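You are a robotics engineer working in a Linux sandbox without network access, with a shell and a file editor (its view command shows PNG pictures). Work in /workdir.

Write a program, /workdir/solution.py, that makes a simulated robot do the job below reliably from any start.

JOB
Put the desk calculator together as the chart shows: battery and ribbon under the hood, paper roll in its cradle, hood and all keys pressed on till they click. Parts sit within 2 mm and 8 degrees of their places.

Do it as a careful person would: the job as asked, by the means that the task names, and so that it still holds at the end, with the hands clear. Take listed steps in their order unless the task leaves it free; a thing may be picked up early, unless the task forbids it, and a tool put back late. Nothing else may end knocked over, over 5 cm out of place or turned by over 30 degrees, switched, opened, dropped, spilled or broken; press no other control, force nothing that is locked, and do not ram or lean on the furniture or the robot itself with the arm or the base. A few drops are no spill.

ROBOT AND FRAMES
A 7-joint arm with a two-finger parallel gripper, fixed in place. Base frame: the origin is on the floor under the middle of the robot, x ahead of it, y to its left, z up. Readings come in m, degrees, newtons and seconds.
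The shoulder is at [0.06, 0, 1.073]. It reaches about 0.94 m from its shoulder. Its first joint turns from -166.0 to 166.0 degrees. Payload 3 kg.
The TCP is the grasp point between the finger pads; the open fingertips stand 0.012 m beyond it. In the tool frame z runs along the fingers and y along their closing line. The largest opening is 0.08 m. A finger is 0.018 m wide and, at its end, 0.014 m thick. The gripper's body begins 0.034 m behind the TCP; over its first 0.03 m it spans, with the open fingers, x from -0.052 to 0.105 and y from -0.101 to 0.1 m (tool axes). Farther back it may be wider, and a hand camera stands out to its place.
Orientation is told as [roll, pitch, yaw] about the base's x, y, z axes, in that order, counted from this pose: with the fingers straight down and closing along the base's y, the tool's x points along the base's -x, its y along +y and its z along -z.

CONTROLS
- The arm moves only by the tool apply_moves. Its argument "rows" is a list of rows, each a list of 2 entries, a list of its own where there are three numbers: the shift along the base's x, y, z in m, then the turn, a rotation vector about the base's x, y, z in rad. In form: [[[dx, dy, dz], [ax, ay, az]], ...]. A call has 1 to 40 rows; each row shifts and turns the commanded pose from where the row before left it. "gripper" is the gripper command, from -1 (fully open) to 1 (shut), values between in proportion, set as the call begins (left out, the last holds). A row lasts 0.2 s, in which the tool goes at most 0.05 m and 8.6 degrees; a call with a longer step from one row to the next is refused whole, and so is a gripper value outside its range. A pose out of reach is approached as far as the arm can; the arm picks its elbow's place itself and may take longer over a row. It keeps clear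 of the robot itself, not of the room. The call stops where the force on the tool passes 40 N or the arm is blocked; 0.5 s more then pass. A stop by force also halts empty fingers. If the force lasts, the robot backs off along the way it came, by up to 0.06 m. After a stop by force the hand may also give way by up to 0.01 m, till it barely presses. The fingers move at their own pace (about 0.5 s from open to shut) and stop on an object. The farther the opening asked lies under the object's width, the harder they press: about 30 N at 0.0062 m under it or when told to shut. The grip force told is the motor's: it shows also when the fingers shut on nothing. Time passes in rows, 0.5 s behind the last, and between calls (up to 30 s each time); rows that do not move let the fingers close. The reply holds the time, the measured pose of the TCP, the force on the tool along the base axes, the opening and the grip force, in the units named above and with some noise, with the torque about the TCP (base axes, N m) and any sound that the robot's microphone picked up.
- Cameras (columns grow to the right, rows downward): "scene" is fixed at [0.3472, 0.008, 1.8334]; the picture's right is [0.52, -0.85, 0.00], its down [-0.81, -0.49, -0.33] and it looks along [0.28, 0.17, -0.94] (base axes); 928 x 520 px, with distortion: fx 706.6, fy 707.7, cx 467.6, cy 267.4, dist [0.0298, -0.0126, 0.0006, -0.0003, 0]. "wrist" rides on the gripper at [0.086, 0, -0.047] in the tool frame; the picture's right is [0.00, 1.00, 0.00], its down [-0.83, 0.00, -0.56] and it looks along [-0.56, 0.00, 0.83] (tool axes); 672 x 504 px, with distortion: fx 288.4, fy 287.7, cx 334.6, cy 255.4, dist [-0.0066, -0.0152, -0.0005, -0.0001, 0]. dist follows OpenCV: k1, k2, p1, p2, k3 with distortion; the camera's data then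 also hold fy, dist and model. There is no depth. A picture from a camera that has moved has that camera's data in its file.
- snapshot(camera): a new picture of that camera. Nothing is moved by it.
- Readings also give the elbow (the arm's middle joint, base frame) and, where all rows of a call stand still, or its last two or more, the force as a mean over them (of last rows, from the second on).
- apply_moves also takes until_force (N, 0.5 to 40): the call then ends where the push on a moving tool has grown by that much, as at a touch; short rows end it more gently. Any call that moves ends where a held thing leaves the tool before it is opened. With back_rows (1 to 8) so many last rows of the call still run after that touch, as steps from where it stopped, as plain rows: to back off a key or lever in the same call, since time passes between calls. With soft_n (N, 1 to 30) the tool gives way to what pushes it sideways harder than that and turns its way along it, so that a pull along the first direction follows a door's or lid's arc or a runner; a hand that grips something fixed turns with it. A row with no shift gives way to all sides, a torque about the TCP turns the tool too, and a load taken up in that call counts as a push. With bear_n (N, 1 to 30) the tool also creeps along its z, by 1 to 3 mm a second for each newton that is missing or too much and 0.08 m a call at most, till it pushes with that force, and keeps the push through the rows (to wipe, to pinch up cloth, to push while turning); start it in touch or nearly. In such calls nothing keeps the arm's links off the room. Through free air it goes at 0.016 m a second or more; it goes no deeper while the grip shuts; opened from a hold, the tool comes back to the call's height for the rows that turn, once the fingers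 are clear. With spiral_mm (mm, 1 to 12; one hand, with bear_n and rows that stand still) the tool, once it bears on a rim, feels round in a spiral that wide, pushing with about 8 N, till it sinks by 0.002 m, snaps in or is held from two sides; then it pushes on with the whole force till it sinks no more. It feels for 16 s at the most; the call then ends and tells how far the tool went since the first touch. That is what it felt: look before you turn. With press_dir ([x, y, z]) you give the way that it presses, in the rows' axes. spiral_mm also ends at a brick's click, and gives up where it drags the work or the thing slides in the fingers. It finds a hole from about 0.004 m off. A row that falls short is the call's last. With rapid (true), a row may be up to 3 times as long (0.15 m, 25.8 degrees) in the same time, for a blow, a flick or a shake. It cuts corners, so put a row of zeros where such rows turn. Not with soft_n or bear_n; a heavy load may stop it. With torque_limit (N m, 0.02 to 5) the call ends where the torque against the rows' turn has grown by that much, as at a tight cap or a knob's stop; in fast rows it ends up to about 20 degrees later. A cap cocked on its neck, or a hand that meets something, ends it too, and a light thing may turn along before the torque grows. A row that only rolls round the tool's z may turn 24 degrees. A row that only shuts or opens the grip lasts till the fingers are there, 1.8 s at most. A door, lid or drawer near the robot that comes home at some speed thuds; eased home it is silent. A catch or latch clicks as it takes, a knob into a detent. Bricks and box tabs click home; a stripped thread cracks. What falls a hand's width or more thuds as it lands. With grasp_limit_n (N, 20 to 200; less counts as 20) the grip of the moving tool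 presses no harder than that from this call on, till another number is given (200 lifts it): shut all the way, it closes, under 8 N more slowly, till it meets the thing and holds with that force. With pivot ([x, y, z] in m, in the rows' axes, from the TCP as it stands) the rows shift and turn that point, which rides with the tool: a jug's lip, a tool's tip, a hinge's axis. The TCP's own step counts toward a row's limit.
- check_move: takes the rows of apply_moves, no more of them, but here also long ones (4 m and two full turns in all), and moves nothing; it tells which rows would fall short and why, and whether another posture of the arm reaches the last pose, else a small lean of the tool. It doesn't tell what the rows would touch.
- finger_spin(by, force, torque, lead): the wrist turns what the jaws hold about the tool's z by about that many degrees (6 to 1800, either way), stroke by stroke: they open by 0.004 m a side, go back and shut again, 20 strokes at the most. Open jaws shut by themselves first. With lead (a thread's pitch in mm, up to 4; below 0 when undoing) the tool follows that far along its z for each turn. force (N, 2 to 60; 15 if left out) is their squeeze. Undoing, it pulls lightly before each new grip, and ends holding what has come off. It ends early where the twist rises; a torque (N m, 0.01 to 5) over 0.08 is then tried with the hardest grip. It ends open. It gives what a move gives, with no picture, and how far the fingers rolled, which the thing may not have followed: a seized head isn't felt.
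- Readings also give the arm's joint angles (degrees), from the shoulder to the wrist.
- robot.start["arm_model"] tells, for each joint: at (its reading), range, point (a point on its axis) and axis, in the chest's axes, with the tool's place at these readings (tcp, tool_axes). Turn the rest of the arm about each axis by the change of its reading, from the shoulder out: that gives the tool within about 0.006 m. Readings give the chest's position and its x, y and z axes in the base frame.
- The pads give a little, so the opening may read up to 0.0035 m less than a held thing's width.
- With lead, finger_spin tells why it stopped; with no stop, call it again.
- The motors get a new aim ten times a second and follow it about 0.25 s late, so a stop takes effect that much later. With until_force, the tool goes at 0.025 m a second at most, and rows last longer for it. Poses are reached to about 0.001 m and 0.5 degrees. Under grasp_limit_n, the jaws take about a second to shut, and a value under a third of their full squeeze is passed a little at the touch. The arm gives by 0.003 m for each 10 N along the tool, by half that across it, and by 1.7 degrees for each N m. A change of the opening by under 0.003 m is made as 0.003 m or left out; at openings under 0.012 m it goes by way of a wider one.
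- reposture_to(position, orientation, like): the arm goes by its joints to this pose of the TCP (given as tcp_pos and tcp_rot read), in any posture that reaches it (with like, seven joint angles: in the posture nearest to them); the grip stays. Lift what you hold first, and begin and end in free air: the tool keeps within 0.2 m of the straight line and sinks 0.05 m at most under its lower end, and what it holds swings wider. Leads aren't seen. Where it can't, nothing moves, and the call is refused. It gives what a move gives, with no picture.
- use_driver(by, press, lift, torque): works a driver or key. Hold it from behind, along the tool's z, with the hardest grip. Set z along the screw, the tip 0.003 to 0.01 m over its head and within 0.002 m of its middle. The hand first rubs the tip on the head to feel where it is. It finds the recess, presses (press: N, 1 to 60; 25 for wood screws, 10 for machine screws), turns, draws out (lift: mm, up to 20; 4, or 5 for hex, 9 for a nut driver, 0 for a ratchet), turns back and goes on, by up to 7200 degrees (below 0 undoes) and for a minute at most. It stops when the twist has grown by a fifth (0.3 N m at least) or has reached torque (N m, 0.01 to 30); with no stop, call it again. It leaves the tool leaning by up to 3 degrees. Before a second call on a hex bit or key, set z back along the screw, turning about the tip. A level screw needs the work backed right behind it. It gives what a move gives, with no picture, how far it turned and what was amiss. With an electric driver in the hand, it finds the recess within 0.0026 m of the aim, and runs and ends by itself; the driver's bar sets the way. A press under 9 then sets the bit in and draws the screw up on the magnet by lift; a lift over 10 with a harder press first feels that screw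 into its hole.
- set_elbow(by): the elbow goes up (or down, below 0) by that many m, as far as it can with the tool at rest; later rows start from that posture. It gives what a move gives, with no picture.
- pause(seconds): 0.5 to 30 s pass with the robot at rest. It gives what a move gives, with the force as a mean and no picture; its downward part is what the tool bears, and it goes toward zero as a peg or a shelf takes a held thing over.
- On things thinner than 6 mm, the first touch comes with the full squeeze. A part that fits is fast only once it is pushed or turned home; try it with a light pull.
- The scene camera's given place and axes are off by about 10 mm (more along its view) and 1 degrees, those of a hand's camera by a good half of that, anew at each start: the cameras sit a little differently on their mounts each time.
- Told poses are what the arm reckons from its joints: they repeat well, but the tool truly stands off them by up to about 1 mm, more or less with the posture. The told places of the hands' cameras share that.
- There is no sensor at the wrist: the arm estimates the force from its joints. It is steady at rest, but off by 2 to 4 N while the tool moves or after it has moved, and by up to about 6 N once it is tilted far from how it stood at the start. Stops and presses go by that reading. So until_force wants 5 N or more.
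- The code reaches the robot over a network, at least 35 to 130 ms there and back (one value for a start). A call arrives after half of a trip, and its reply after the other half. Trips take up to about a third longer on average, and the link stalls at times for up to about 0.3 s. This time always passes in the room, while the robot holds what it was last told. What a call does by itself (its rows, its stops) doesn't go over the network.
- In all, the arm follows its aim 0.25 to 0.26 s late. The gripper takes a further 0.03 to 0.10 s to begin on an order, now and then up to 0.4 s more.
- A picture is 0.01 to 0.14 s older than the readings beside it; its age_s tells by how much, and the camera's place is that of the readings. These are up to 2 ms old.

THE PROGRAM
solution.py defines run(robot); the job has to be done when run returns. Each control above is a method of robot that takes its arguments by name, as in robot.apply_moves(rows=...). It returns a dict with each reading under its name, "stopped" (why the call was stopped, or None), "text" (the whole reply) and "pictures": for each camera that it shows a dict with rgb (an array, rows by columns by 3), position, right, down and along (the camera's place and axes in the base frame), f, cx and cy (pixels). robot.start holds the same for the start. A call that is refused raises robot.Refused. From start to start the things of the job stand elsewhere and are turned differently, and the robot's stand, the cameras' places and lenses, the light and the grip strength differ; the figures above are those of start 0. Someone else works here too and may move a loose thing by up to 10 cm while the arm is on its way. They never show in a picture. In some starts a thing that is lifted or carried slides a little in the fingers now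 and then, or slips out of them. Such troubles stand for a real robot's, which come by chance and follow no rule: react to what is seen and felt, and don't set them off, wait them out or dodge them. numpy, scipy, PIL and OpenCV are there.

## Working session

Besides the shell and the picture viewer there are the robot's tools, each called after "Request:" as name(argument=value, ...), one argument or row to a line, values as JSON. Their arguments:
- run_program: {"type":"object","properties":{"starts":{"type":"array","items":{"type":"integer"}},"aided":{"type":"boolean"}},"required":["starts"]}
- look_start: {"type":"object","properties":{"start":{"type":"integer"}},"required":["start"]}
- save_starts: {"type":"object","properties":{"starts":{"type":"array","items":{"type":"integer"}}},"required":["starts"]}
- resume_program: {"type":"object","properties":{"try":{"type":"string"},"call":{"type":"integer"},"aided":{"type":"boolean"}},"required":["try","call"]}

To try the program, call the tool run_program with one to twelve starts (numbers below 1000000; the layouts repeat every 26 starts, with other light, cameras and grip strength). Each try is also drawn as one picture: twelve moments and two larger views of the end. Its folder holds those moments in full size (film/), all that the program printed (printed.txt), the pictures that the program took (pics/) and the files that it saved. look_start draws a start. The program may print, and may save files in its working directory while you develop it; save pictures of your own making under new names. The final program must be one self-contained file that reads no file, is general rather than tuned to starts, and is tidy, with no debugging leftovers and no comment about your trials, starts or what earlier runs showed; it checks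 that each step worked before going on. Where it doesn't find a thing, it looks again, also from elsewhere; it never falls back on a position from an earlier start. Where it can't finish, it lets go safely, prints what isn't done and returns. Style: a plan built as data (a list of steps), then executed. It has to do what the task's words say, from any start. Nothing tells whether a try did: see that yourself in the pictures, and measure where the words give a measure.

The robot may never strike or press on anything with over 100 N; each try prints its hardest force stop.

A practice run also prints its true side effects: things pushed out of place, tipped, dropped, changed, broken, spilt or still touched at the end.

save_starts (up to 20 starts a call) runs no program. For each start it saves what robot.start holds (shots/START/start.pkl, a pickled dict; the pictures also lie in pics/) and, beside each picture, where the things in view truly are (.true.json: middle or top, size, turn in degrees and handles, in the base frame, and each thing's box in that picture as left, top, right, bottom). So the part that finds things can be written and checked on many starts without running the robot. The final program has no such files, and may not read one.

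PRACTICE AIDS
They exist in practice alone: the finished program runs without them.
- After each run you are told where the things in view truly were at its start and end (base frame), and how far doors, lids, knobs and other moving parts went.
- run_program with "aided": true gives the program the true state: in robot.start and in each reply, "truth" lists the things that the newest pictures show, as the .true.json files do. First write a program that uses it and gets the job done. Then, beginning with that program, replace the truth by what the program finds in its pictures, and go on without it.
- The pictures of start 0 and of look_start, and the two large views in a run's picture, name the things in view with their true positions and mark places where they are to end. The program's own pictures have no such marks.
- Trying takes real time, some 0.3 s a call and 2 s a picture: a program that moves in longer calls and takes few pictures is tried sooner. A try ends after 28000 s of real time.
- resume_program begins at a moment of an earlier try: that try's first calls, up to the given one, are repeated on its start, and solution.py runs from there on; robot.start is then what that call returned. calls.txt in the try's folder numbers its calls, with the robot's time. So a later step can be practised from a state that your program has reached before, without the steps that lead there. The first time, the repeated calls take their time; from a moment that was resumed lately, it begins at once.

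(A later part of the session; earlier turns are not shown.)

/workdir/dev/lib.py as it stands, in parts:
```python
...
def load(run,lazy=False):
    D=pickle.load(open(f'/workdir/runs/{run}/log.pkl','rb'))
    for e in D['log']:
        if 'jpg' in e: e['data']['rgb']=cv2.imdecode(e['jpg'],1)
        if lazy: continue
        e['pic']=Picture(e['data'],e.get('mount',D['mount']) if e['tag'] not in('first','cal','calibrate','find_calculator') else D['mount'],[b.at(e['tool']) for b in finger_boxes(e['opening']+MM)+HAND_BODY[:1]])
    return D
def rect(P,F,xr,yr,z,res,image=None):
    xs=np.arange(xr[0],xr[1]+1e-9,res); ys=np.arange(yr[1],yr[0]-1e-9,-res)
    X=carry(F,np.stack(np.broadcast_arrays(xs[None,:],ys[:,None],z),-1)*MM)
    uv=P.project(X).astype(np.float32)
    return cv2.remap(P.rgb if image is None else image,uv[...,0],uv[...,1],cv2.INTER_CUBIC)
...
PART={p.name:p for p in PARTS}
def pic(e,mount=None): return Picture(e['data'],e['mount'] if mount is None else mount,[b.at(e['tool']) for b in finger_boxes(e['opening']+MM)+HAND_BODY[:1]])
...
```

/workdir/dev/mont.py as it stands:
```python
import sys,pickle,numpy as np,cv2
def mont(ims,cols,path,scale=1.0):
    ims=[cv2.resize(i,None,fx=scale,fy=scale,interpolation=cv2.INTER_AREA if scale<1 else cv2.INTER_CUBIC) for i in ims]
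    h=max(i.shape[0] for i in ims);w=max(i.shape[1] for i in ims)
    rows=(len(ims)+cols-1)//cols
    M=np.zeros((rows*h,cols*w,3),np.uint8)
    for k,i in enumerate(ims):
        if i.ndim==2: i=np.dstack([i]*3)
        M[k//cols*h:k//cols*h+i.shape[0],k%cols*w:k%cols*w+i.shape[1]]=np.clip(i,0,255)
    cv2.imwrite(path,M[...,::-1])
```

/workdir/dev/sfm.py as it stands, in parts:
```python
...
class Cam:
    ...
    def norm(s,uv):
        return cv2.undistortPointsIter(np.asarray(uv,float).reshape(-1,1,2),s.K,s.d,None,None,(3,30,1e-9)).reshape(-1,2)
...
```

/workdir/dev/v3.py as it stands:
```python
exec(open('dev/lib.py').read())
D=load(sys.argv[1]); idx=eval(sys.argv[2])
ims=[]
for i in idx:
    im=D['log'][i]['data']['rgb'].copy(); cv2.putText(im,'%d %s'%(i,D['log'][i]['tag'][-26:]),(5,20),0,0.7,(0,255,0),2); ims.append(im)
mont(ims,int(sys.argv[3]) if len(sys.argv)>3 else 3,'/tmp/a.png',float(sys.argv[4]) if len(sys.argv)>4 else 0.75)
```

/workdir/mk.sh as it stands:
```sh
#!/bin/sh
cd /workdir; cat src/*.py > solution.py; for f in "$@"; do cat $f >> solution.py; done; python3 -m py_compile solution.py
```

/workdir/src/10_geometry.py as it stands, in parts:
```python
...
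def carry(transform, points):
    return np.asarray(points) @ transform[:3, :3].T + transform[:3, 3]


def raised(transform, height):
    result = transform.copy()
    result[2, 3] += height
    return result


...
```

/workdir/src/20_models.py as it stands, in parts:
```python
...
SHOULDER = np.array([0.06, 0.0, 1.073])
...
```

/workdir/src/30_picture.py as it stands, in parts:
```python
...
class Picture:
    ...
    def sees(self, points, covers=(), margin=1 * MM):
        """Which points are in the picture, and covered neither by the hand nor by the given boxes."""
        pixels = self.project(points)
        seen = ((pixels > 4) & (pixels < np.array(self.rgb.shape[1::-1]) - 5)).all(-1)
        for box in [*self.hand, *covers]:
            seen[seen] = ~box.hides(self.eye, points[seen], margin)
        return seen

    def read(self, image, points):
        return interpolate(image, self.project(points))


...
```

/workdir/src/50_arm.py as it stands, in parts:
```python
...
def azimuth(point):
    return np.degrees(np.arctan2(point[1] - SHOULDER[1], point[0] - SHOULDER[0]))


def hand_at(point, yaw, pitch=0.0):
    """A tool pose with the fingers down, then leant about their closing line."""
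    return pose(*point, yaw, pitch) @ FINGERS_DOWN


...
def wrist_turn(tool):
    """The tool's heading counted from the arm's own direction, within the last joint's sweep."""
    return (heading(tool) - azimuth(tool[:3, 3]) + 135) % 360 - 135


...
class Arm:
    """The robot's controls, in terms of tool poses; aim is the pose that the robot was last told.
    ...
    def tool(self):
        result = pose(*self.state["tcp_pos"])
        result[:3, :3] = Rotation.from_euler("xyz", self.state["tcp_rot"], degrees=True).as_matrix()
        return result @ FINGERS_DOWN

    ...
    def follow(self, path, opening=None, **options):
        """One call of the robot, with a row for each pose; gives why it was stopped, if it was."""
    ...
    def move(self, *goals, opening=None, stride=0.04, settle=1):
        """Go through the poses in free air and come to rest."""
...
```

```bash
cd /workdir; grep -n -A22 "install:battery" runs/013_start1/dev.txt | head -42 | cut -c1-170; grep -E "notice|calibrate" runs/013_start1/dev.txt | head -4 | cut -c1-250; echo; grep -n -A26 "install:battery" runs/013_start2/dev.txt | head -34 | cut -c1-170;  grep -n -A22 "install:ribbon" runs/013_start2/dev.txt | head -32 | cut -c1-170; grep -B12 -A3 "fell short" runs/013_start13/dev.txt | head -40 | cut -c1-170
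```

```text
50: install:battery real 63
51-  pick:battery real 63
52-   approach:battery real 63
53-     -> plan_grip ('[0.00 1.30 20.79 | 0.0 10.0 90.0]', True, 38)
54-   #40 t62 n28 op38  [-29.06 -390.81 121.21 | 0.0 9.9 146.5] e(0.2 0.0 0.2) w37.8 F(-0 0 1)  
55-   #41 look 19
56-     -> notice ribbon:0.96 2:0.97 0:0.80 ST:0.96 6:0.73 hood:0.83
57-    find:battery real 73
58-   #42 t70 n28 op80  [-13.45 -402.73 180.51 | -0.2 -0.1 -31.8] e(0.2 -0.3 0.5) w79.9 F(-0 -0 -0)  
59-   #43 look 20
60-     -> notice ribbon:0.85 2:0.95 ST:0.98 battery:0.92 hood:0.92
61-     -> plan_grip ('[0.00 1.30 20.79 | 0.0 10.0 90.0]', True, 38)
62-   #44 t77 n28 op38  [-28.68 -390.49 121.11 | -0.1 9.9 145.8] e(0.3 0.0 0.2) w38.9 F(-0 0 1)  
63-   #45 look 21
64-     -> notice ribbon:0.97 2:0.99 ST:0.94 0:0.78 6:0.77 hood:0.83
65-    find:battery real 85
66-   #46 t84 n28 op80  [-13.66 -402.65 179.71 | -0.1 0.0 -32.0] e(0.0 -0.1 -0.3) w79.9 F(-0 -1 0)  
67-   #47 look 22
68-     -> notice ST:0.97 2:0.96 battery:0.94 hood:0.98
69-     -> plan_grip ('[0.00 1.30 20.79 | 0.0 10.0 90.0]', True, 38)
70-   #48 t92 n28 op38  [-27.81 -389.94 120.31 | -0.2 10.0 146.2] e(0.5 0.4 -0.6) w38.2 F(-1 1 1)  
71-   #49 look 23
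72-     -> notice ribbon:0.96 0:0.74 2:0.95 ST:0.93 6:0.81 hood:0.85
--
103:     TROUBLE install:battery the battery could not be made out
104- recover real 144
105-   #64 t146 n2   [-13.78 -402.25 210.21 | -0.1 -0.1 -31.9] e(-0.0 0.2 0.2) w79.6 F(0 -0 -0)  
106: install:battery real 146
107-  pick:battery real 146
108-   approach:battery real 146
109-     -> plan_grip ('[0.00 1.30 20.79 | 0.0 10.0 90.0]', True, 38)
110-   #65 t152 n28 op38  [-28.80 -390.19 121.11 | 0.1 10.3 146.3] e(0.1 0.4 0.2) w38.2 F(-1 1 1)  
111-   #66 look 31
112-     -> notice ribbon:0.96 ST:0.94 2:0.97 0:0.76 6:0.80 hood:0.83
113-    find:battery real 152
114-   #67 t160 n28 op80  [-13.48 -402.23 180.11 | 0.0 0.0 -31.9] e(0.1 0.1 0.1) w79.9 F(-0 -0 -0)  
115-   #68 look 32
116-     -> notice ribbon:0.85 battery:0.92 2:0.97 ST:0.96 hood:0.90
117-     -> plan_grip ('[0.00 1.30 20.79 | 0.0 10.0 90.0]', True, 38)
118-   #69 t167 n28 op38  [-28.62 -389.78 120.41 | 0.0 10.1 146.1] e(0.0 0.4 -0.3) w38.5 F(0 0 0)  
119-   #70 look 33
120-     -> notice ribbon:0.96 0:0.76 2:0.97 ST:0.96 hood:0.81 6:0.77
 calibrate real 6
     -> calibrate (array([  3.89, -10.08,  -6.59,  -0.04,  -0.31,   0.63]), '[108.70 674.07 780.19 | 0.0 0.0 86.7]', '[132.04 -82.48 0.00 | 0.0 0.0 -87.8]')
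     -> notice ribbon:0.91 2:0.97 ADD:0.96 3:0.92 hood:0.81 battery:0.90 00:0.85 0:0.93 C:0.98 5:0.98 8:0.95 4:0.90 ST:0.87 7:0.94 roll:0.99 1:0.92 9:0.90 6:0.86
     -> notice ribbon:0.96 2:0.97 0:0.80 ST:0.96 6:0.73 hood:0.83

50: install:battery real 63
51-  pick:battery real 63
52-   approach:battery real 63
53-     -> plan_grip ('[0.00 0.00 20.90 | 0.0 0.0 90.0]', True, 38)
54-   #40 t60 n12 op38  [151.90 -172.17 121.36 | 0.2 -0.2 5.2] e(0.3 0.2 0.1) w38.5 F(-0 0 -0)  
55-   #41 look 19
56-     -> notice 0:0.98 battery:0.97
57-   #42 t62 n6   [92.71 -177.06 55.16 | 0.2 -0.2 5.2] e(0.1 0.4 0.3) w38.5 F(-0 0 0)  
58-   #43 look 20
59-     -> examine ('battery', 0.93, '[0.29 0.02 0.50 | 0.2 -0.1 0.1]')
60-     -> examine ('battery', 0.91, '[0.13 0.21 -0.19 | 0.2 -0.0 -0.1]')
61-   #44 t64 n1   [93.35 -177.96 43.66 | 0.1 -0.2 5.2] e(0.7 -0.2 1.3) w38.5 F(0 0 1)  
62-   #45 t66 n7  uf [92.64 -178.04 21.26 | 0.2 -0.2 5.2] e(-0.0 -0.3 -0.1) w38.5 F(1 1 0)  
63-   #46 t66 n1 op0  [92.71 -177.98 21.56 | 0.0 0.1 5.2] e(0.0 -0.2 0.2) w25.5 F(1 1 1)  
64-     -> pick [0.00 0.05 21.05 | 0.0 0.0 90.0] from [778.70 212.68 780.75 | 0.2 -0.1 -35.4]
65-  insert:battery real 76
66-   #47 t70 n17   [64.68 -66.38 79.86 | -0.1 0.0 89.7] e(-0.3 0.3 -0.4) w25.2 F(-0 0 -0)  
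67-   #48 look 21
68-     -> fit_calculator ('[-0.28 -0.10 0.36 | 0.0 0.0 0.1]', 0.96, 90)
69-     -> fit_part ('[0.36 1.57 -1.68 | 6.0 -0.1 -0.2]', 0.72, 0.64)
70-   #49 t71 n1   [65.14 -66.20 69.28 | -0.1 0.0 90.0] e(0.5 0.4 0.0) w25.2 F(0 1 0)  
71-   #50 t74 n10  uf [64.67 -66.74 59.58 | -0.1 0.0 90.0] e(0.0 -0.1 2.3) w25.2 F(0 -0 1)  TOUCH  10: the force on the tool changed b
72-   #51 t84 n3  spiral [64.72 -67.10 59.58 | -0.0 0.3 89.9] e(0.0 -0.5 0.0) w25.2 F(-0 0 5)  stopped in row 3: it sank and bears again, or is held from two sides; the c
73-   #52 t85 n2   [64.72 -67.10 59.58 | -0.0 0.3 89.9] e(0.0 0.0 0.0) w25.2 F(1 -1 0)  
74-     TROUBLE insert:battery the battery does not go in
75:     TROUBLE install:battery the battery does not go in
76- recover real 102
77-   #53 t86 n2   [64.15 -66.89 89.28 | -0.0 0.2 89.9] e(-0.6 0.2 -0.3) w25.2 F(-0 0 0)  
78-  set_down real 103
79-   #54 t90 n17   [76.03 -166.79 33.54 | -0.2 -0.1 4.8] e(0.4 -0.6 0.2) w25.2 F(0 1 -0)  
80-   #55 t92 n8  uf [76.10 -165.95 23.64 | -0.1 -0.0 4.8] e(0.4 0.3 2.8) w25.2 F(-0 0 4)  
81-   #56 t94 n1 op35  [76.04 -165.87 23.54 | -0.2 -0.1 4.8] e(0.3 0.4 2.7) w35.1 F(1 0 -1)  
82-   #57 t95 n3   [76.16 -165.86 60.94 | -0.2 -0.1 4.8] e(0.5 0.3 0.1) w35.1 F(-0 1 -0)  
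83: install:battery real 112
117: install:ribbon real 140
118-  pick:ribbon real 140
119-   approach:ribbon real 140
120-     -> plan_grip ('[0.00 0.00 20.90 | 0.0 0.0 90.0]', True, 41)
121-   #76 t121 n9 op41  [8.80 -119.80 121.75 | -0.3 -0.3 47.0] e(0.3 0.3 0.4) w41.3 F(0 2 1)  
122-   #77 look 26
123-     -> notice ribbon:0.81 4:0.87
124-     -> plan_grip ('[0.00 0.00 20.90 | 0.0 0.0 90.0]', True, 41)
125-   #78 t128 n28 op41  [-72.38 -206.24 121.24 | -0.1 -0.1 -133.2] e(0.6 0.4 -0.4) w41.3 F(-0 0 -0)  
126-   #79 look 27
127-     -> notice ST:0.93 8:0.88 2:0.90 4:0.84 6:0.71
128-    find:ribbon real 150
129-   #80 t133 n17 op80  [-31.72 -162.51 179.89 | -0.1 0.0 -37.9] e(0.2 0.4 -0.4) w80.1 F(-1 -0 0)  
130-   #81 look 28
131-     -> notice ribbon:0.96 4:0.91 8:0.82 6:0.85 ST:0.83
132-     -> plan_grip ('[0.00 0.00 20.90 | 0.0 0.0 90.0]', True, 41)
133-   #82 t137 n16 op41  [7.62 -120.42 120.65 | -0.2 0.0 46.6] e(-0.4 -0.2 -0.4) w41.1 F(0 1 -0)  
134-   #83 look 29
135-     -> notice 4:0.88
136-    find:ribbon real 158
137-   #84 t142 n16 op80  [-32.77 -163.28 180.49 | -0.1 -0.1 -38.0] e(0.2 0.5 0.2) w80.1 F(-0 0 -0)  
138-   #85 look 30
139-     -> notice ribbon:0.95 4:0.88 8:0.81 3:0.67 ST:0.82
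--
162:     TROUBLE install:ribbon the ribbon could not be made out
163- recover real 186
164-   #96 t169 n2   [-32.79 -163.23 210.69 | 0.0 -0.2 -37.8] e(0.0 0.6 0.4) w80.1 F(-1 1 0)  
165: install:ribbon real 187
166-  pick:ribbon real 187
167-   approach:ribbon real 187
168-     -> plan_grip ('[0.00 0.00 20.90 | 0.0 0.0 90.0]', True, 41)
169-   #97 t173 n16 op41  [7.63 -120.28 120.85 | -0.1 0.2 46.5] e(-0.6 0.2 -0.2) w41.1 F(-0 1 0)  
   #223 look 69
     -> fit_calculator ('[0.44 0.22 0.01 | 0.0 -0.0 0.0]', 0.98, 112)
     -> fit_part ('[0.12 0.03 0.06 | 0.5 0.7 -0.0]', 0.97, 0.97)
     -> sits_right ('8', True)
 install:9 real 394
  pick:9 real 394
   approach:9 real 394
     -> plan_grip ('[0.00 0.00 21.10 | 0.0 0.0 0.0]', True, 25)
   #224 t360 n5 op25  [-92.82 -15.06 120.94 | 0.2 0.0 -8.3] e(0.2 -0.3 -0.0) w24.8 F(-0 -1 -1)  
   #225 look 70
     -> notice 3:0.95 1:0.94 9:0.96
   #226 t362 n6   [-152.42 -8.10 98.85 | -0.1 0.4 -8.4] e(0.0 -1.2 47.8) w24.8 F(-0 -1 -0)  
     TROUBLE approach:9 the arm fell short of a pose
     TROUBLE pick:9 the arm fell short of a pose
     TROUBLE install:9 the arm fell short of a pose
 recover real 398
   #227 t363 n2   [-151.57 -8.12 128.55 | -0.1 0.4 -8.5] e(0.8 -0.0 -0.3) w24.8 F(-1 -1 -1)  
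 install:9 real 398
  pick:9 real 398
   approach:9 real 398
     -> plan_grip ('[0.00 0.00 21.10 | 0.0 0.0 0.0]', True, 25)
   #228 t365 n5 op25  [-92.61 -15.27 120.84 | 0.0 -0.1 -8.4] e(0.5 0.6 -0.2) w24.8 F(0 -2 0)  
   #229 look 71
     -> notice 3:0.95 1:0.93 9:0.96
   #230 t367 n6   [-151.64 -7.18 99.65 | 0.0 0.1 -8.4] e(0.7 -0.3 48.6) w24.8 F(-0 -1 -1)  
     TROUBLE approach:9 the arm fell short of a pose
     TROUBLE pick:9 the arm fell short of a pose
     TROUBLE install:9 the arm fell short of a pose
 recover real 402
   #231 t368 n2   [-151.36 -7.49 129.15 | 0.0 0.1 -8.4] e(0.3 -0.3 -0.5) w24.8 F(0 -2 -2)  
 install:9 real 403
  pick:9 real 403
   approach:9 real 403
     -> plan_grip ('[0.00 0.00 21.10 | 0.0 0.0 0.0]', True, 25)
   #232 t370 n5 op25  [-92.40 -15.91 120.64 | 0.0 0.1 -8.4] e(0.6 -0.1 -0.4) w24.8 F(-1 -3 -0)  
   #233 look 72
     -> notice 3:0.94 9:0.96 1:0.94
   #234 t371 n6   [-152.00 -7.25 98.25 | 0.0 0.1 -8.4] e(0.4 -0.5 47.3) w24.8 F(1 -2 -1)  
     TROUBLE approach:9 the arm fell short of a pose
     TROUBLE pick:9 the arm fell short of a pose
```

```bash
cd /workdir; python3 dev/v3.py 013_start1 "[19,20]" 2 1; cp /tmp/a.png /tmp/b.png; python3 dev/v3.py 013_start2 "[26,27,28,21]" 2 1; sed -n 1,400p runs/013_start13/dev.txt | grep -n -B8 -A6 "fell short" | grep -E "#22[0-6]"; awk '/install:9/{c++} c>=9' runs/013_start13/dev.txt | head -14 | cut -c1-150
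```

```text
355-   #224 t360 n5 op25  [-92.82 -15.06 120.94 | 0.2 0.0 -8.3] e(0.2 -0.3 -0.0) w24.8 F(-0 -1 -1)  
356-   #225 look 70
358-   #226 t362 n6   [-152.42 -8.10 98.85 | -0.1 0.4 -8.4] e(0.0 -1.2 47.8) w24.8 F(-0 -1 -0)  
 install:9 real 858
  pick:9 real 858
   approach:9 real 858
     -> plan_grip ('[0.00 0.00 21.10 | 0.0 0.0 0.0]', True, 31)
   #498 t836 n35 op31  [-92.05 -14.71 120.21 | 0.0 -0.1 -8.2] e(0.3 0.4 -0.2) w31.2 F(-0 -2 1)  
   #499 look 134
     -> notice 9:0.95
   #500 t838 n6   [-152.39 -6.99 50.48 | 0.0 -0.0 -8.8] e(-0.3 -0.1 -0.2) w31.2 F(0 -0 -0)  
   #501 look 135
     -> examine ('9', 0.92, '[-0.11 0.05 0.80 | 0.1 0.1 0.5]')
     -> examine ('9', 0.91, '[0.20 0.02 -0.19 | 0.1 0.0 0.1]')
   #502 t839 n1   [-151.82 -6.98 38.18 | 0.1 -0.0 -8.3] e(0.3 -0.2 -0.3) w31.2 F(1 -1 -1)  
   #503 t841 n6  uf [-152.37 -6.26 21.68 | 0.0 -0.0 -8.2] e(-0.2 0.5 0.2) w31.2 F(-0 -3 -0)  
   #504 t842 n1 op0  [-152.30 -6.33 21.68 | 0.0 -0.0 -8.2] e(-0.2 0.5 0.2) w17.6 F(-0 -3 -0)  
```

View /tmp/b.png

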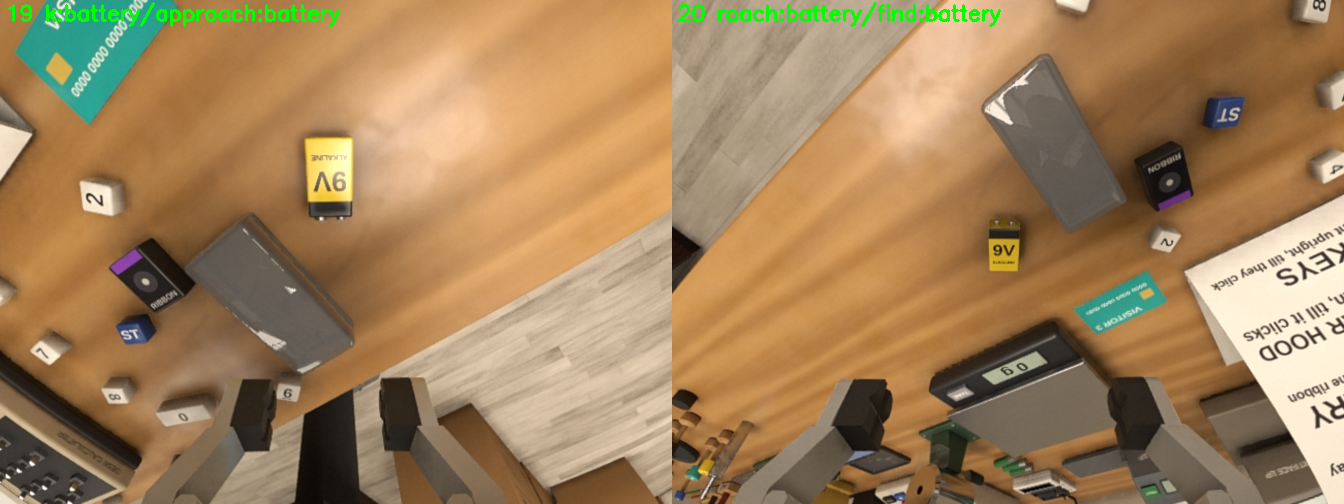

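View /tmp/a.png

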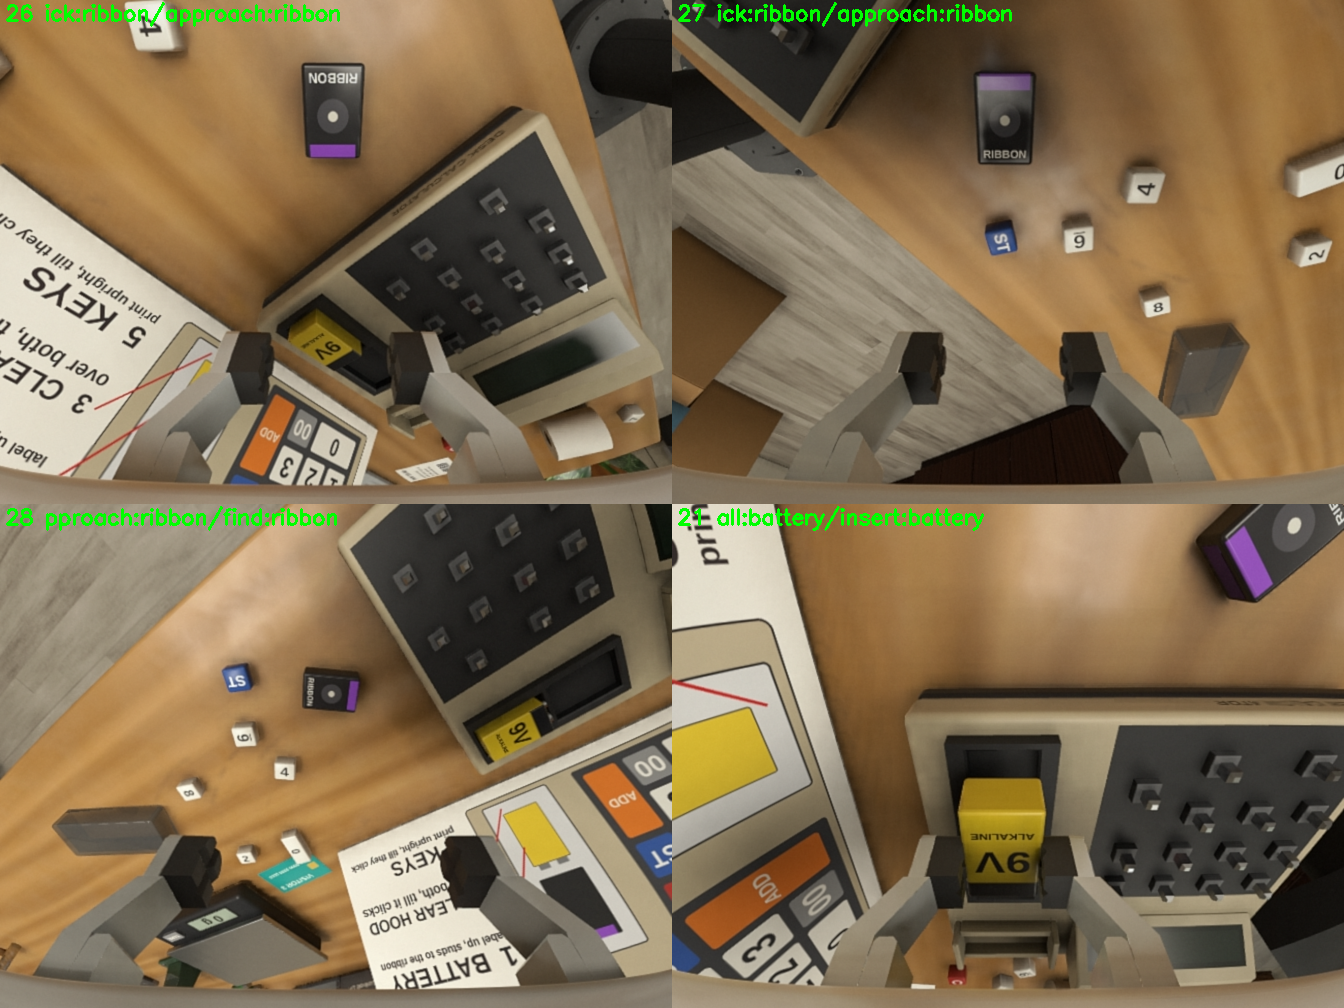

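```bash
cd /workdir; cat > dev/exp3.py <<'E'

def run(robot):
    arm=Arm(robot)
    arm.state=robot.pause(seconds=0.5); arm.aim=arm.tool
    print([ (j['range']) for j in robot.start['arm_model']['joints']] if 'arm_model' in robot.start and 'joints' in robot.start['arm_model'] else robot.start.get('arm_model'))
    print(arm.state['text'])
    goal=hand_at((0.4325,0.3495,0.831),-53.3)
    path=arm.path([goal],0.045)
    rows=[[(b[:3,3]-a[:3,3]).tolist(),Rotation.from_matrix(b[:3,:3]@a[:3,:3].T).as_rotvec().tolist()] for a,b in zip([arm.aim]+path,path)]
    print(robot.check_move(rows=rows)['text'])
    arm.follow(path+path[-1:]*2); print(arm.state['text'])
    arm.follow(path[-1:]*2); print(arm.state['text'][:200])
E
./mk.sh dev/exp3.py
```

```text
(no output)
```

Request:
resume_program(
  try="013_start13",
  call=225,
  aided=true,
)

```text
start 13: the program ran to its end; ended at 364 s after 4 calls; force stops 0; side effects: none; picture: runs/014_start13/film.png
truly, at the start (base frame, m): desk calculator middle [0.544, 0.247, 0.813], turned -45.0 degrees; block battery middle [0.713, -0.069, 0.789], turned -171.0 degrees; ribbon cassette middle [0.808, 0.044, 0.789], turned 153.0 degrees; calculator paper roll middle [0.334, 0.491, 0.802], turned -174.0 degrees; seven keycap middle [0.369, 0.57, 0.787], turned -106.0 degrees; eight keycap middle [0.793, -0.1, 0.787], turned -31.0 degrees; nine keycap middle [0.433, 0.35, 0.787], turned -54.0 degrees; clear keycap middle [0.48, 0.459, 0.787], turned -110.0 degrees; four keycap middle [0.774, -0.008, 0.787], turned 15.0 degrees; five keycap middle [0.421, 0.431, 0.787], turned 6.0 degrees; six keycap middle [0.711, 0.085, 0.787], turned -173.0 degrees; subtotal keycap middle [0.609, 0.045, 0.787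], turned 51.0 degrees; one keycap middle [0.41, 0.314, 0.787], turned -127.0 degrees; two keycap middle [0.649, 0.096, 0.787], turned -158.0 degrees; three keycap middle [0.364, 0.333, 0.787], turned 31.0 degrees; add keycap middle [0.283, 0.415, 0.787], turned 133.0 degrees
truly, at the end (base frame, m): desk calculator middle [0.544, 0.247, 0.813], turned -45.0 degrees; block battery middle [0.544, 0.155, 0.825], turned -45.0 degrees; ribbon cassette middle [0.582, 0.19, 0.825], turned -45.0 degrees; calculator paper roll middle [0.638, 0.248, 0.842], turned 135.0 degrees; seven keycap middle [0.49, 0.306, 0.828], turned -45.0 degrees; eight keycap middle [0.51, 0.286, 0.828], turned -45.0 degrees; nine keycap middle [0.433, 0.35, 0.787], turned -54.0 degrees; clear keycap middle [0.48, 0.459, 0.787], turned -110.0 degrees; four keycap middle [0.774, -0.008, 0.787], turned 15.0 degrees; five keycap middle [0.421, 0.431, 0.787], turned 6.0 degrees; six keycap middle [0.711, 0.085, 0.787], turned -173.0 degrees; subtotal keycap middle [0.609, 0.045, 0.787], turned 51.0 degrees; one keycap middle [0.41, 0.314, 0.787], turned -127.0 degrees; two keycap middle [0.649, 0.096, 0.787], turned -158.0 degrees; three keycap middle [0.364, 0.333, 0.787], turned 31.0 degrees; add keycap middle [0.283, 0.415, 0.787], turned 133.0 degrees
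{'at': [57.54, -15.06, 0.14, 128.55, 0.03, 66.51, 57.66], 'range': [[-164.0, 164.0], [-99.0, 99.0], [-164.0, 164.0], [6.0, 174.0], [-164.0, 164.0], [-33.0, 179.0], [-209.0, 119.0]], 'point': [[0.06, 0.0, 0.0], [0.06, 0.0, 0.0], [0.0159, -0.0693, 0.3051], [0.0585, -0.0019, 0.3266], [0.2645, 0.3234, 0.2492], [0.2645, 0.3234, 0.2492], [0.3116, 0.3977, 0.1422]], 'axis': [[0.0, 0.0, 1.0], [-0.8437, 0.5368, 0.0], [-0.1395, -0.2192, 0.9657], [-0.845, 0.5348, -0.0006], [0.4907, 0.7748, -0.3986], [-0.8448, 0.535, -0.0001], [0.0001, -0.0001, -1.0]], 'slides': [False, False, False, False, False, False, False], 'tcp': [0.3116, 0.3977, 0.0422], 'tool_axes': [[-1.0, 0.0, -0.0001], [0.0, 1.0, -0.0001], [0.0001, -0.0001, -1.0]]}
time_s: 361.7
tcp_pos: [0.4684, 0.3009, 0.9007]
tcp_rot: [0.2, 0.0, -53.2]
force: [0.5, -0.6, -0.5]
mean force: [0.49, -0.59, -0.51]
moment: [0.05, 0.18, 0.06]
width: 0.0248
grip_force: 0.0
joint angles: [143.7, -29.0, -108.1, 133.5, -41.1, 44.5, 118.2]
elbow: [0.2482, -0.0409, 1.3369]
chest position: [0.0001, 0.0001, 1.0731]
chest axes: [[1.0, 0.0, 0.0], [0.0, 1.0, 0.0], [0.0, 0.0, 1.0]]
would fall short: row 2, 3 (row 2: joint 1, 7 at its end (1 is at the shoulder); short by 0.006 m and 0.0 degrees; another posture of the arm reaches the last pose)
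time_s: 363.0
tcp_pos: [0.4466, 0.33, 0.8595]
tcp_rot: [0.2, 0.0, -53.2]
force: [0.5, -1.8, 0.5]
moment: [0.2, 0.0, 0.02]
width: 0.0248
grip_force: 0.0
joint angles: [163.6, -25.5, -125.7, 134.1, -36.5, 35.9, 119.2]
elbow: [0.2509, 0.0141, 1.3379]
out of reach, approached as far as the arm can: row 2 (row 2: joint 1, 7 at its end (1 is at the shoulder); short by 0.006 m and 0.0 degrees)
joints allow a turn about the tool's z of: [0.0, -350.0]
chest position: [0.0001, 0.0001, 1.0731]
chest axes: [[1.0, 0.0001, 0.0], [-0.0001, 1.0, 0.0], [0.0, 0.0, 1.0]]
time_s: 364.0
tcp_pos: [0.4464, 0.3302, 0.8597]
tcp_rot: [0.2, 0.0, -53.2]
force: [0.4, -1.3, 0.9]
mean force: [0.31, -1.3, 0.88]
moment: [0.16, -0.01, 0.02]
width: 0.0248
grip_force: 0.1
joint angles
```

```bash
cd /workdir; python3 - <<'E'
exec(open('dev/lib.py').read())
np.set_printoptions(suppress=True,linewidth=200,precision=0)
L=pickle.load(open('runs/011_start0/exp.pkl','rb'))
for tag,A,T,q,s in L[::7]: print('az %4.0f r %.2f turn %4.0f'%(azimuth(T[:3,3]),np.linalg.norm(T[:2,3]-SHOULDER[:2]),wrist_turn(T)),np.array(q))
E
cat > dev/c1.py <<'E'
exec(open('dev/lib.py').read())
ims={'battery':[],'ribbon':[]}
for run in ('013_start0','013_start13','013_start1','013_start2','008_start9'):
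  D=load(run,True)
  for name in ims:
    part=PART[name]; n=0; F0=None
    for i,e in enumerate(D['log']):
        if name in e.get('lying',{}): F0=e['lying'][name]; break
    last=None
    for i,e in enumerate(D['log'][8:40]):
        if e['held']==name or name in e.get('seated',[]): break
        e['data']['rgb']=cv2.imdecode(e['jpg'],1); P=pic(e)
        if P.sees(carry(F0,part.hull)).mean()<0.9 or np.linalg.norm(P.eye-F0[:3,3])>0.3: continue
        if last is not None and np.linalg.norm(P.eye-last)<0.01: continue
        last=P.eye; n+=1
        if n<=5: ims[name].append(rect(P,F0,(-20,20),(-28,28),17.9,0.3).clip(0,255).astype(np.uint8))
mont(ims['battery']+ims['ribbon'],12,'/tmp/a.png',1)
E
python3 dev/c1.py
```

```text
az    1 r 0.48 turn  -95 [-12.  -7.  13. 137.   2.  50.  94.]
az  -11 r 0.53 turn  -90 [-18.  -2.   7. 125.   0.  57.  90.]
az   -8 r 0.35 turn   88 [  2. -34. -10. 156.  -7.  57. -82.]
az    6 r 0.49 turn  109 [  16.   -5.  -10.  134.   -1.   50. -108.]
az    3 r 0.47 turn   -2 [  8. -11.  -4. 138.  -1.  54.   3.]
az   -1 r 0.51 turn  -83 [  1.  -4.  -1. 127.  -0.  57.  83.]
az   -3 r 0.43 turn   69 [ 10. -16. -12. 146.  -4.  49. -66.]
az   29 r 0.55 turn  177 [  32.    3.   -3.  122.    0.   55. -177.]
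az   11 r 0.52 turn  128 [  22.   -3.  -11.  128.   -0.   54. -128.]
az   28 r 0.61 turn  151 [  32.   16.   -5.  109.    2.   56. -152.]
az   -1 r 0.45 turn  168 [  16.  -16.  -17.  140.   -5.   55. -164.]
az  -11 r 0.48 turn  -95 [-12.  -8.   2. 134.   0.  55.  95.]
az   10 r 0.42 turn   64 [ 15. -20.  -5. 144.  -2.  56. -62.]
az   14 r 0.48 turn   63 [ 18.  -9.  -3. 134.  -1.  55. -62.]
az   16 r 0.48 turn  -57 [ 10.  -9.   6. 134.   1.  56.  56.]
az    8 r 0.34 turn   89 [ 26. -33. -19. 160. -13.  52. -80.]
az    9 r 0.43 turn  184 [  50.  -22.  -39.  144.  -17.   54. -171.]
az   36 r 0.51 turn  -46 [ 40.  -2.  -4. 130.  -0.  52.  47.]
az   -0 r 0.53 turn   95 [ 23.   1. -23. 127.   0.  52. -95.]
az   16 r 0.40 turn  -73 [ 21. -23.  -5. 150.  -3.  54.  76.]
az   -4 r 0.41 turn  -43 [ 14. -22. -17. 147.  -8.  55.  49.]
az    8 r 0.38 turn  111 [ 47. -30. -39. 153. -23.  53. -93.]
az   -5 r 0.54 turn  -79 [ 25.   4. -30. 124.   3.  52.  77.]
az    9 r 0.50 turn  130 [  37.   -5.  -27.  131.   -3.   54. -128.]
az   37 r 0.47 turn   40 [ 43. -11.  -6. 135.  -2.  55. -39.]
az    4 r 0.42 turn  127 [  37.  -23.  -31.  143.  -14.   58. -116.]
```

View /tmp/a.png

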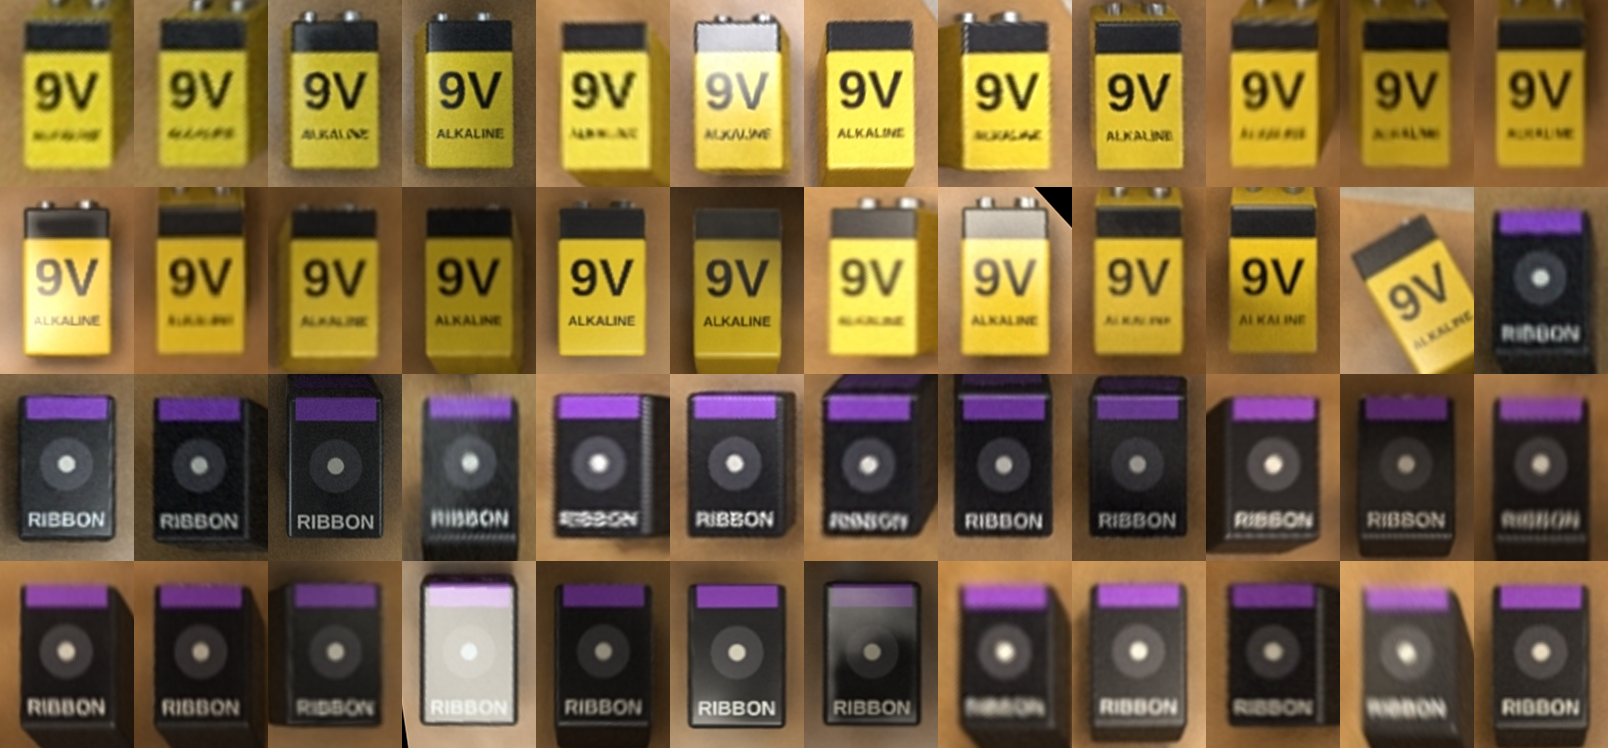

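```bash
cd /workdir; cat > dev/exp3.py <<'E'

def run(robot):
    arm=Arm(robot)
    arm.state=robot.pause(seconds=0.5); arm.aim=arm.tool
    def show(t): print(t,arm.state['time_s'],arm.state['joint angles'],arm.state['elbow'],arm.state['tcp_pos'],arm.state['stopped'],'az %.0f'%azimuth(arm.tool[:3,3]),[l for l in arm.state['text'].split('\n') if ':' not in l or 'elbow' in l[1:]])
    arm.move(raised(arm.aim,0.1)); show('up')
    arm.move(hand_at((0.5,0.3,1.0),40)); show('turn')
    arm.move(hand_at((0.6,0.3,1.0),40)); show('out')
    for k in range(2):
        try: arm.state=robot.set_elbow(by=0.1); show('elbow')
        except robot.Refused as r: print('refused',r)
    arm.move(arm.aim,settle=2); show('rest')
    q=np.array(arm.state['joint angles']); az=azimuth(arm.tool[:3,3])
    arm.state=robot.reposture_to(position=arm.state['tcp_pos'],orientation=arm.state['tcp_rot'],like=[az,10,0,q[3],0,55,-wrist_turn(arm.tool)]); show('repost')
    arm.aim=arm.tool
    for k in range(3):
        for p,t in (((0.8,0.0,1.0),170),((0.55,0.25,1.0),-70),((0.35,0.4,1.0),150),((0.55,0.25,1.0),20)):
            arm.move(hand_at(p,azimuth(p)+t))
        show('loop')
    arm.move(hand_at((0.6,0.3,0.95),40)); show('out')
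    arm.state=robot.set_elbow(by=0.1); show('elbow')
E
./mk.sh dev/exp3.py
```

```text
(no output)
```

Request:
resume_program(
  try="013_start13",
  call=225,
  aided=true,
)

```text
start 13: the program ran to its end; ended at 448 s after 22 calls; force stops 0; side effects: none; picture: runs/015_start13/film.png
truly, at the start (base frame, m): desk calculator middle [0.544, 0.247, 0.813], turned -45.0 degrees; block battery middle [0.713, -0.069, 0.789], turned -171.0 degrees; ribbon cassette middle [0.808, 0.044, 0.789], turned 153.0 degrees; calculator paper roll middle [0.334, 0.491, 0.802], turned -174.0 degrees; seven keycap middle [0.369, 0.57, 0.787], turned -106.0 degrees; eight keycap middle [0.793, -0.1, 0.787], turned -31.0 degrees; nine keycap middle [0.433, 0.35, 0.787], turned -54.0 degrees; clear keycap middle [0.48, 0.459, 0.787], turned -110.0 degrees; four keycap middle [0.774, -0.008, 0.787], turned 15.0 degrees; five keycap middle [0.421, 0.431, 0.787], turned 6.0 degrees; six keycap middle [0.711, 0.085, 0.787], turned -173.0 degrees; subtotal keycap middle [0.609, 0.045, 0.787], turned 51.0 degrees; one keycap middle [0.41, 0.314, 0.787], turned -127.0 degrees; two keycap middle [0.649, 0.096, 0.787], turned -158.0 degrees; three keycap middle [0.364, 0.333, 0.787], turned 31.0 degrees; add keycap middle [0.283, 0.415, 0.787], turned 133.0 degrees
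truly, at the end (base frame, m): desk calculator middle [0.544, 0.247, 0.813], turned -45.0 degrees; block battery middle [0.544, 0.155, 0.825], turned -45.0 degrees; ribbon cassette middle [0.582, 0.19, 0.825], turned -45.0 degrees; calculator paper roll middle [0.638, 0.248, 0.842], turned 135.0 degrees; seven keycap middle [0.49, 0.306, 0.828], turned -45.0 degrees; eight keycap middle [0.51, 0.286, 0.828], turned -45.0 degrees; nine keycap middle [0.433, 0.35, 0.787], turned -54.0 degrees; clear keycap middle [0.48, 0.459, 0.787], turned -110.0 degrees; four keycap middle [0.774, -0.008, 0.787], turned 15.0 degrees; five keycap middle [0.421, 0.431, 0.787], turned 6.0 degrees; six keycap middle [0.711, 0.085, 0.787], turned -173.0 degrees; subtotal keycap middle [0.609, 0.045, 0.787], turned 51.0 degrees; one keycap middle [0.41, 0.314, 0.787], turned -127.0 degrees; two keycap middle [0.649, 0.096, 0.787], turned -158.0 degrees; zero keycap middle [0.725, 0.189, 0.787], turned -48.0 degrees; double zero keycap middle [0.25, 0.469, 0.787], turned 156.0 degrees
up 363.1 [118.7, -13.0, -80.8, 131.6, -16.5, 51.5, 101.7] [0.1589, -0.0121, 1.3841] [0.4677, 0.3012, 1.0013] None az 36 []
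turn 366.5 [131.7, -35.2, -90.7, 124.3, -40.4, 62.2, 22.6] [0.2431, -0.0821, 1.3309] [0.5, 0.2996, 0.9999] None az 34 []
out 367.9 [147.5, -41.1, -106.2, 105.4, -42.8, 68.0, 15.8] [0.2931, -0.054, 1.296] [0.6006, 0.2998, 1.0] None az 29 []
elbow 369.3 [163.7, -23.6, -129.7, 107.5, -21.0, 58.8, 2.9] [0.2462, 0.0121, 1.3412] [0.5997, 0.3003, 1.0003] None az 29 []
elbow 370.2 [163.6, -23.7, -129.7, 107.5, -21.1, 58.8, 3.0] [0.2462, 0.0121, 1.3412] [0.5998, 0.3, 0.9999] None az 29 []
rest 371.4 [163.6, -23.7, -129.7, 107.5, -21.1, 58.8, 3.0] [0.2462, 0.0121, 1.3412] [0.5998, 0.3, 0.9999] None az 29 []
repost 376.0 [29.1, 15.7, -0.1, 108.6, 0.0, 55.4, -11.1] [0.204, 0.08, 1.3548] [0.5999, 0.2997, 0.9998] None az 29 []
loop 399.4 [25.9, 5.1, 1.2, 123.2, -0.4, 51.8, -19.3] [0.158, 0.05, 1.3801] [0.5499, 0.2503, 1.0002] None az 27 []
loop 422.6 [30.1, 5.1, -3.1, 123.2, 0.3, 51.9, -19.7] [0.1571, 0.051, 1.3801] [0.5501, 0.2495, 1.0004] None az 27 []
loop 445.9 [32.7, 5.1, -5.8, 123.3, 0.6, 51.8, -19.9] [0.157, 0.052, 1.38] [0.5501, 0.2497, 1.0] None az 27 []
out 447.3 [33.6, 19.8, -4.9, 110.6, 2.3, 49.8, -12.2] [0.2171, 0.096, 1.3421] [0.5998, 0.3007, 0.9494] None az 29 []
elbow 448.2 [33.6, 19.7, -4.9, 110.7, 2.3, 49.7, -12.3] [0.2171, 0.096, 1.3429] [0.5998, 0.3005, 0.9497] None az 29 []
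```

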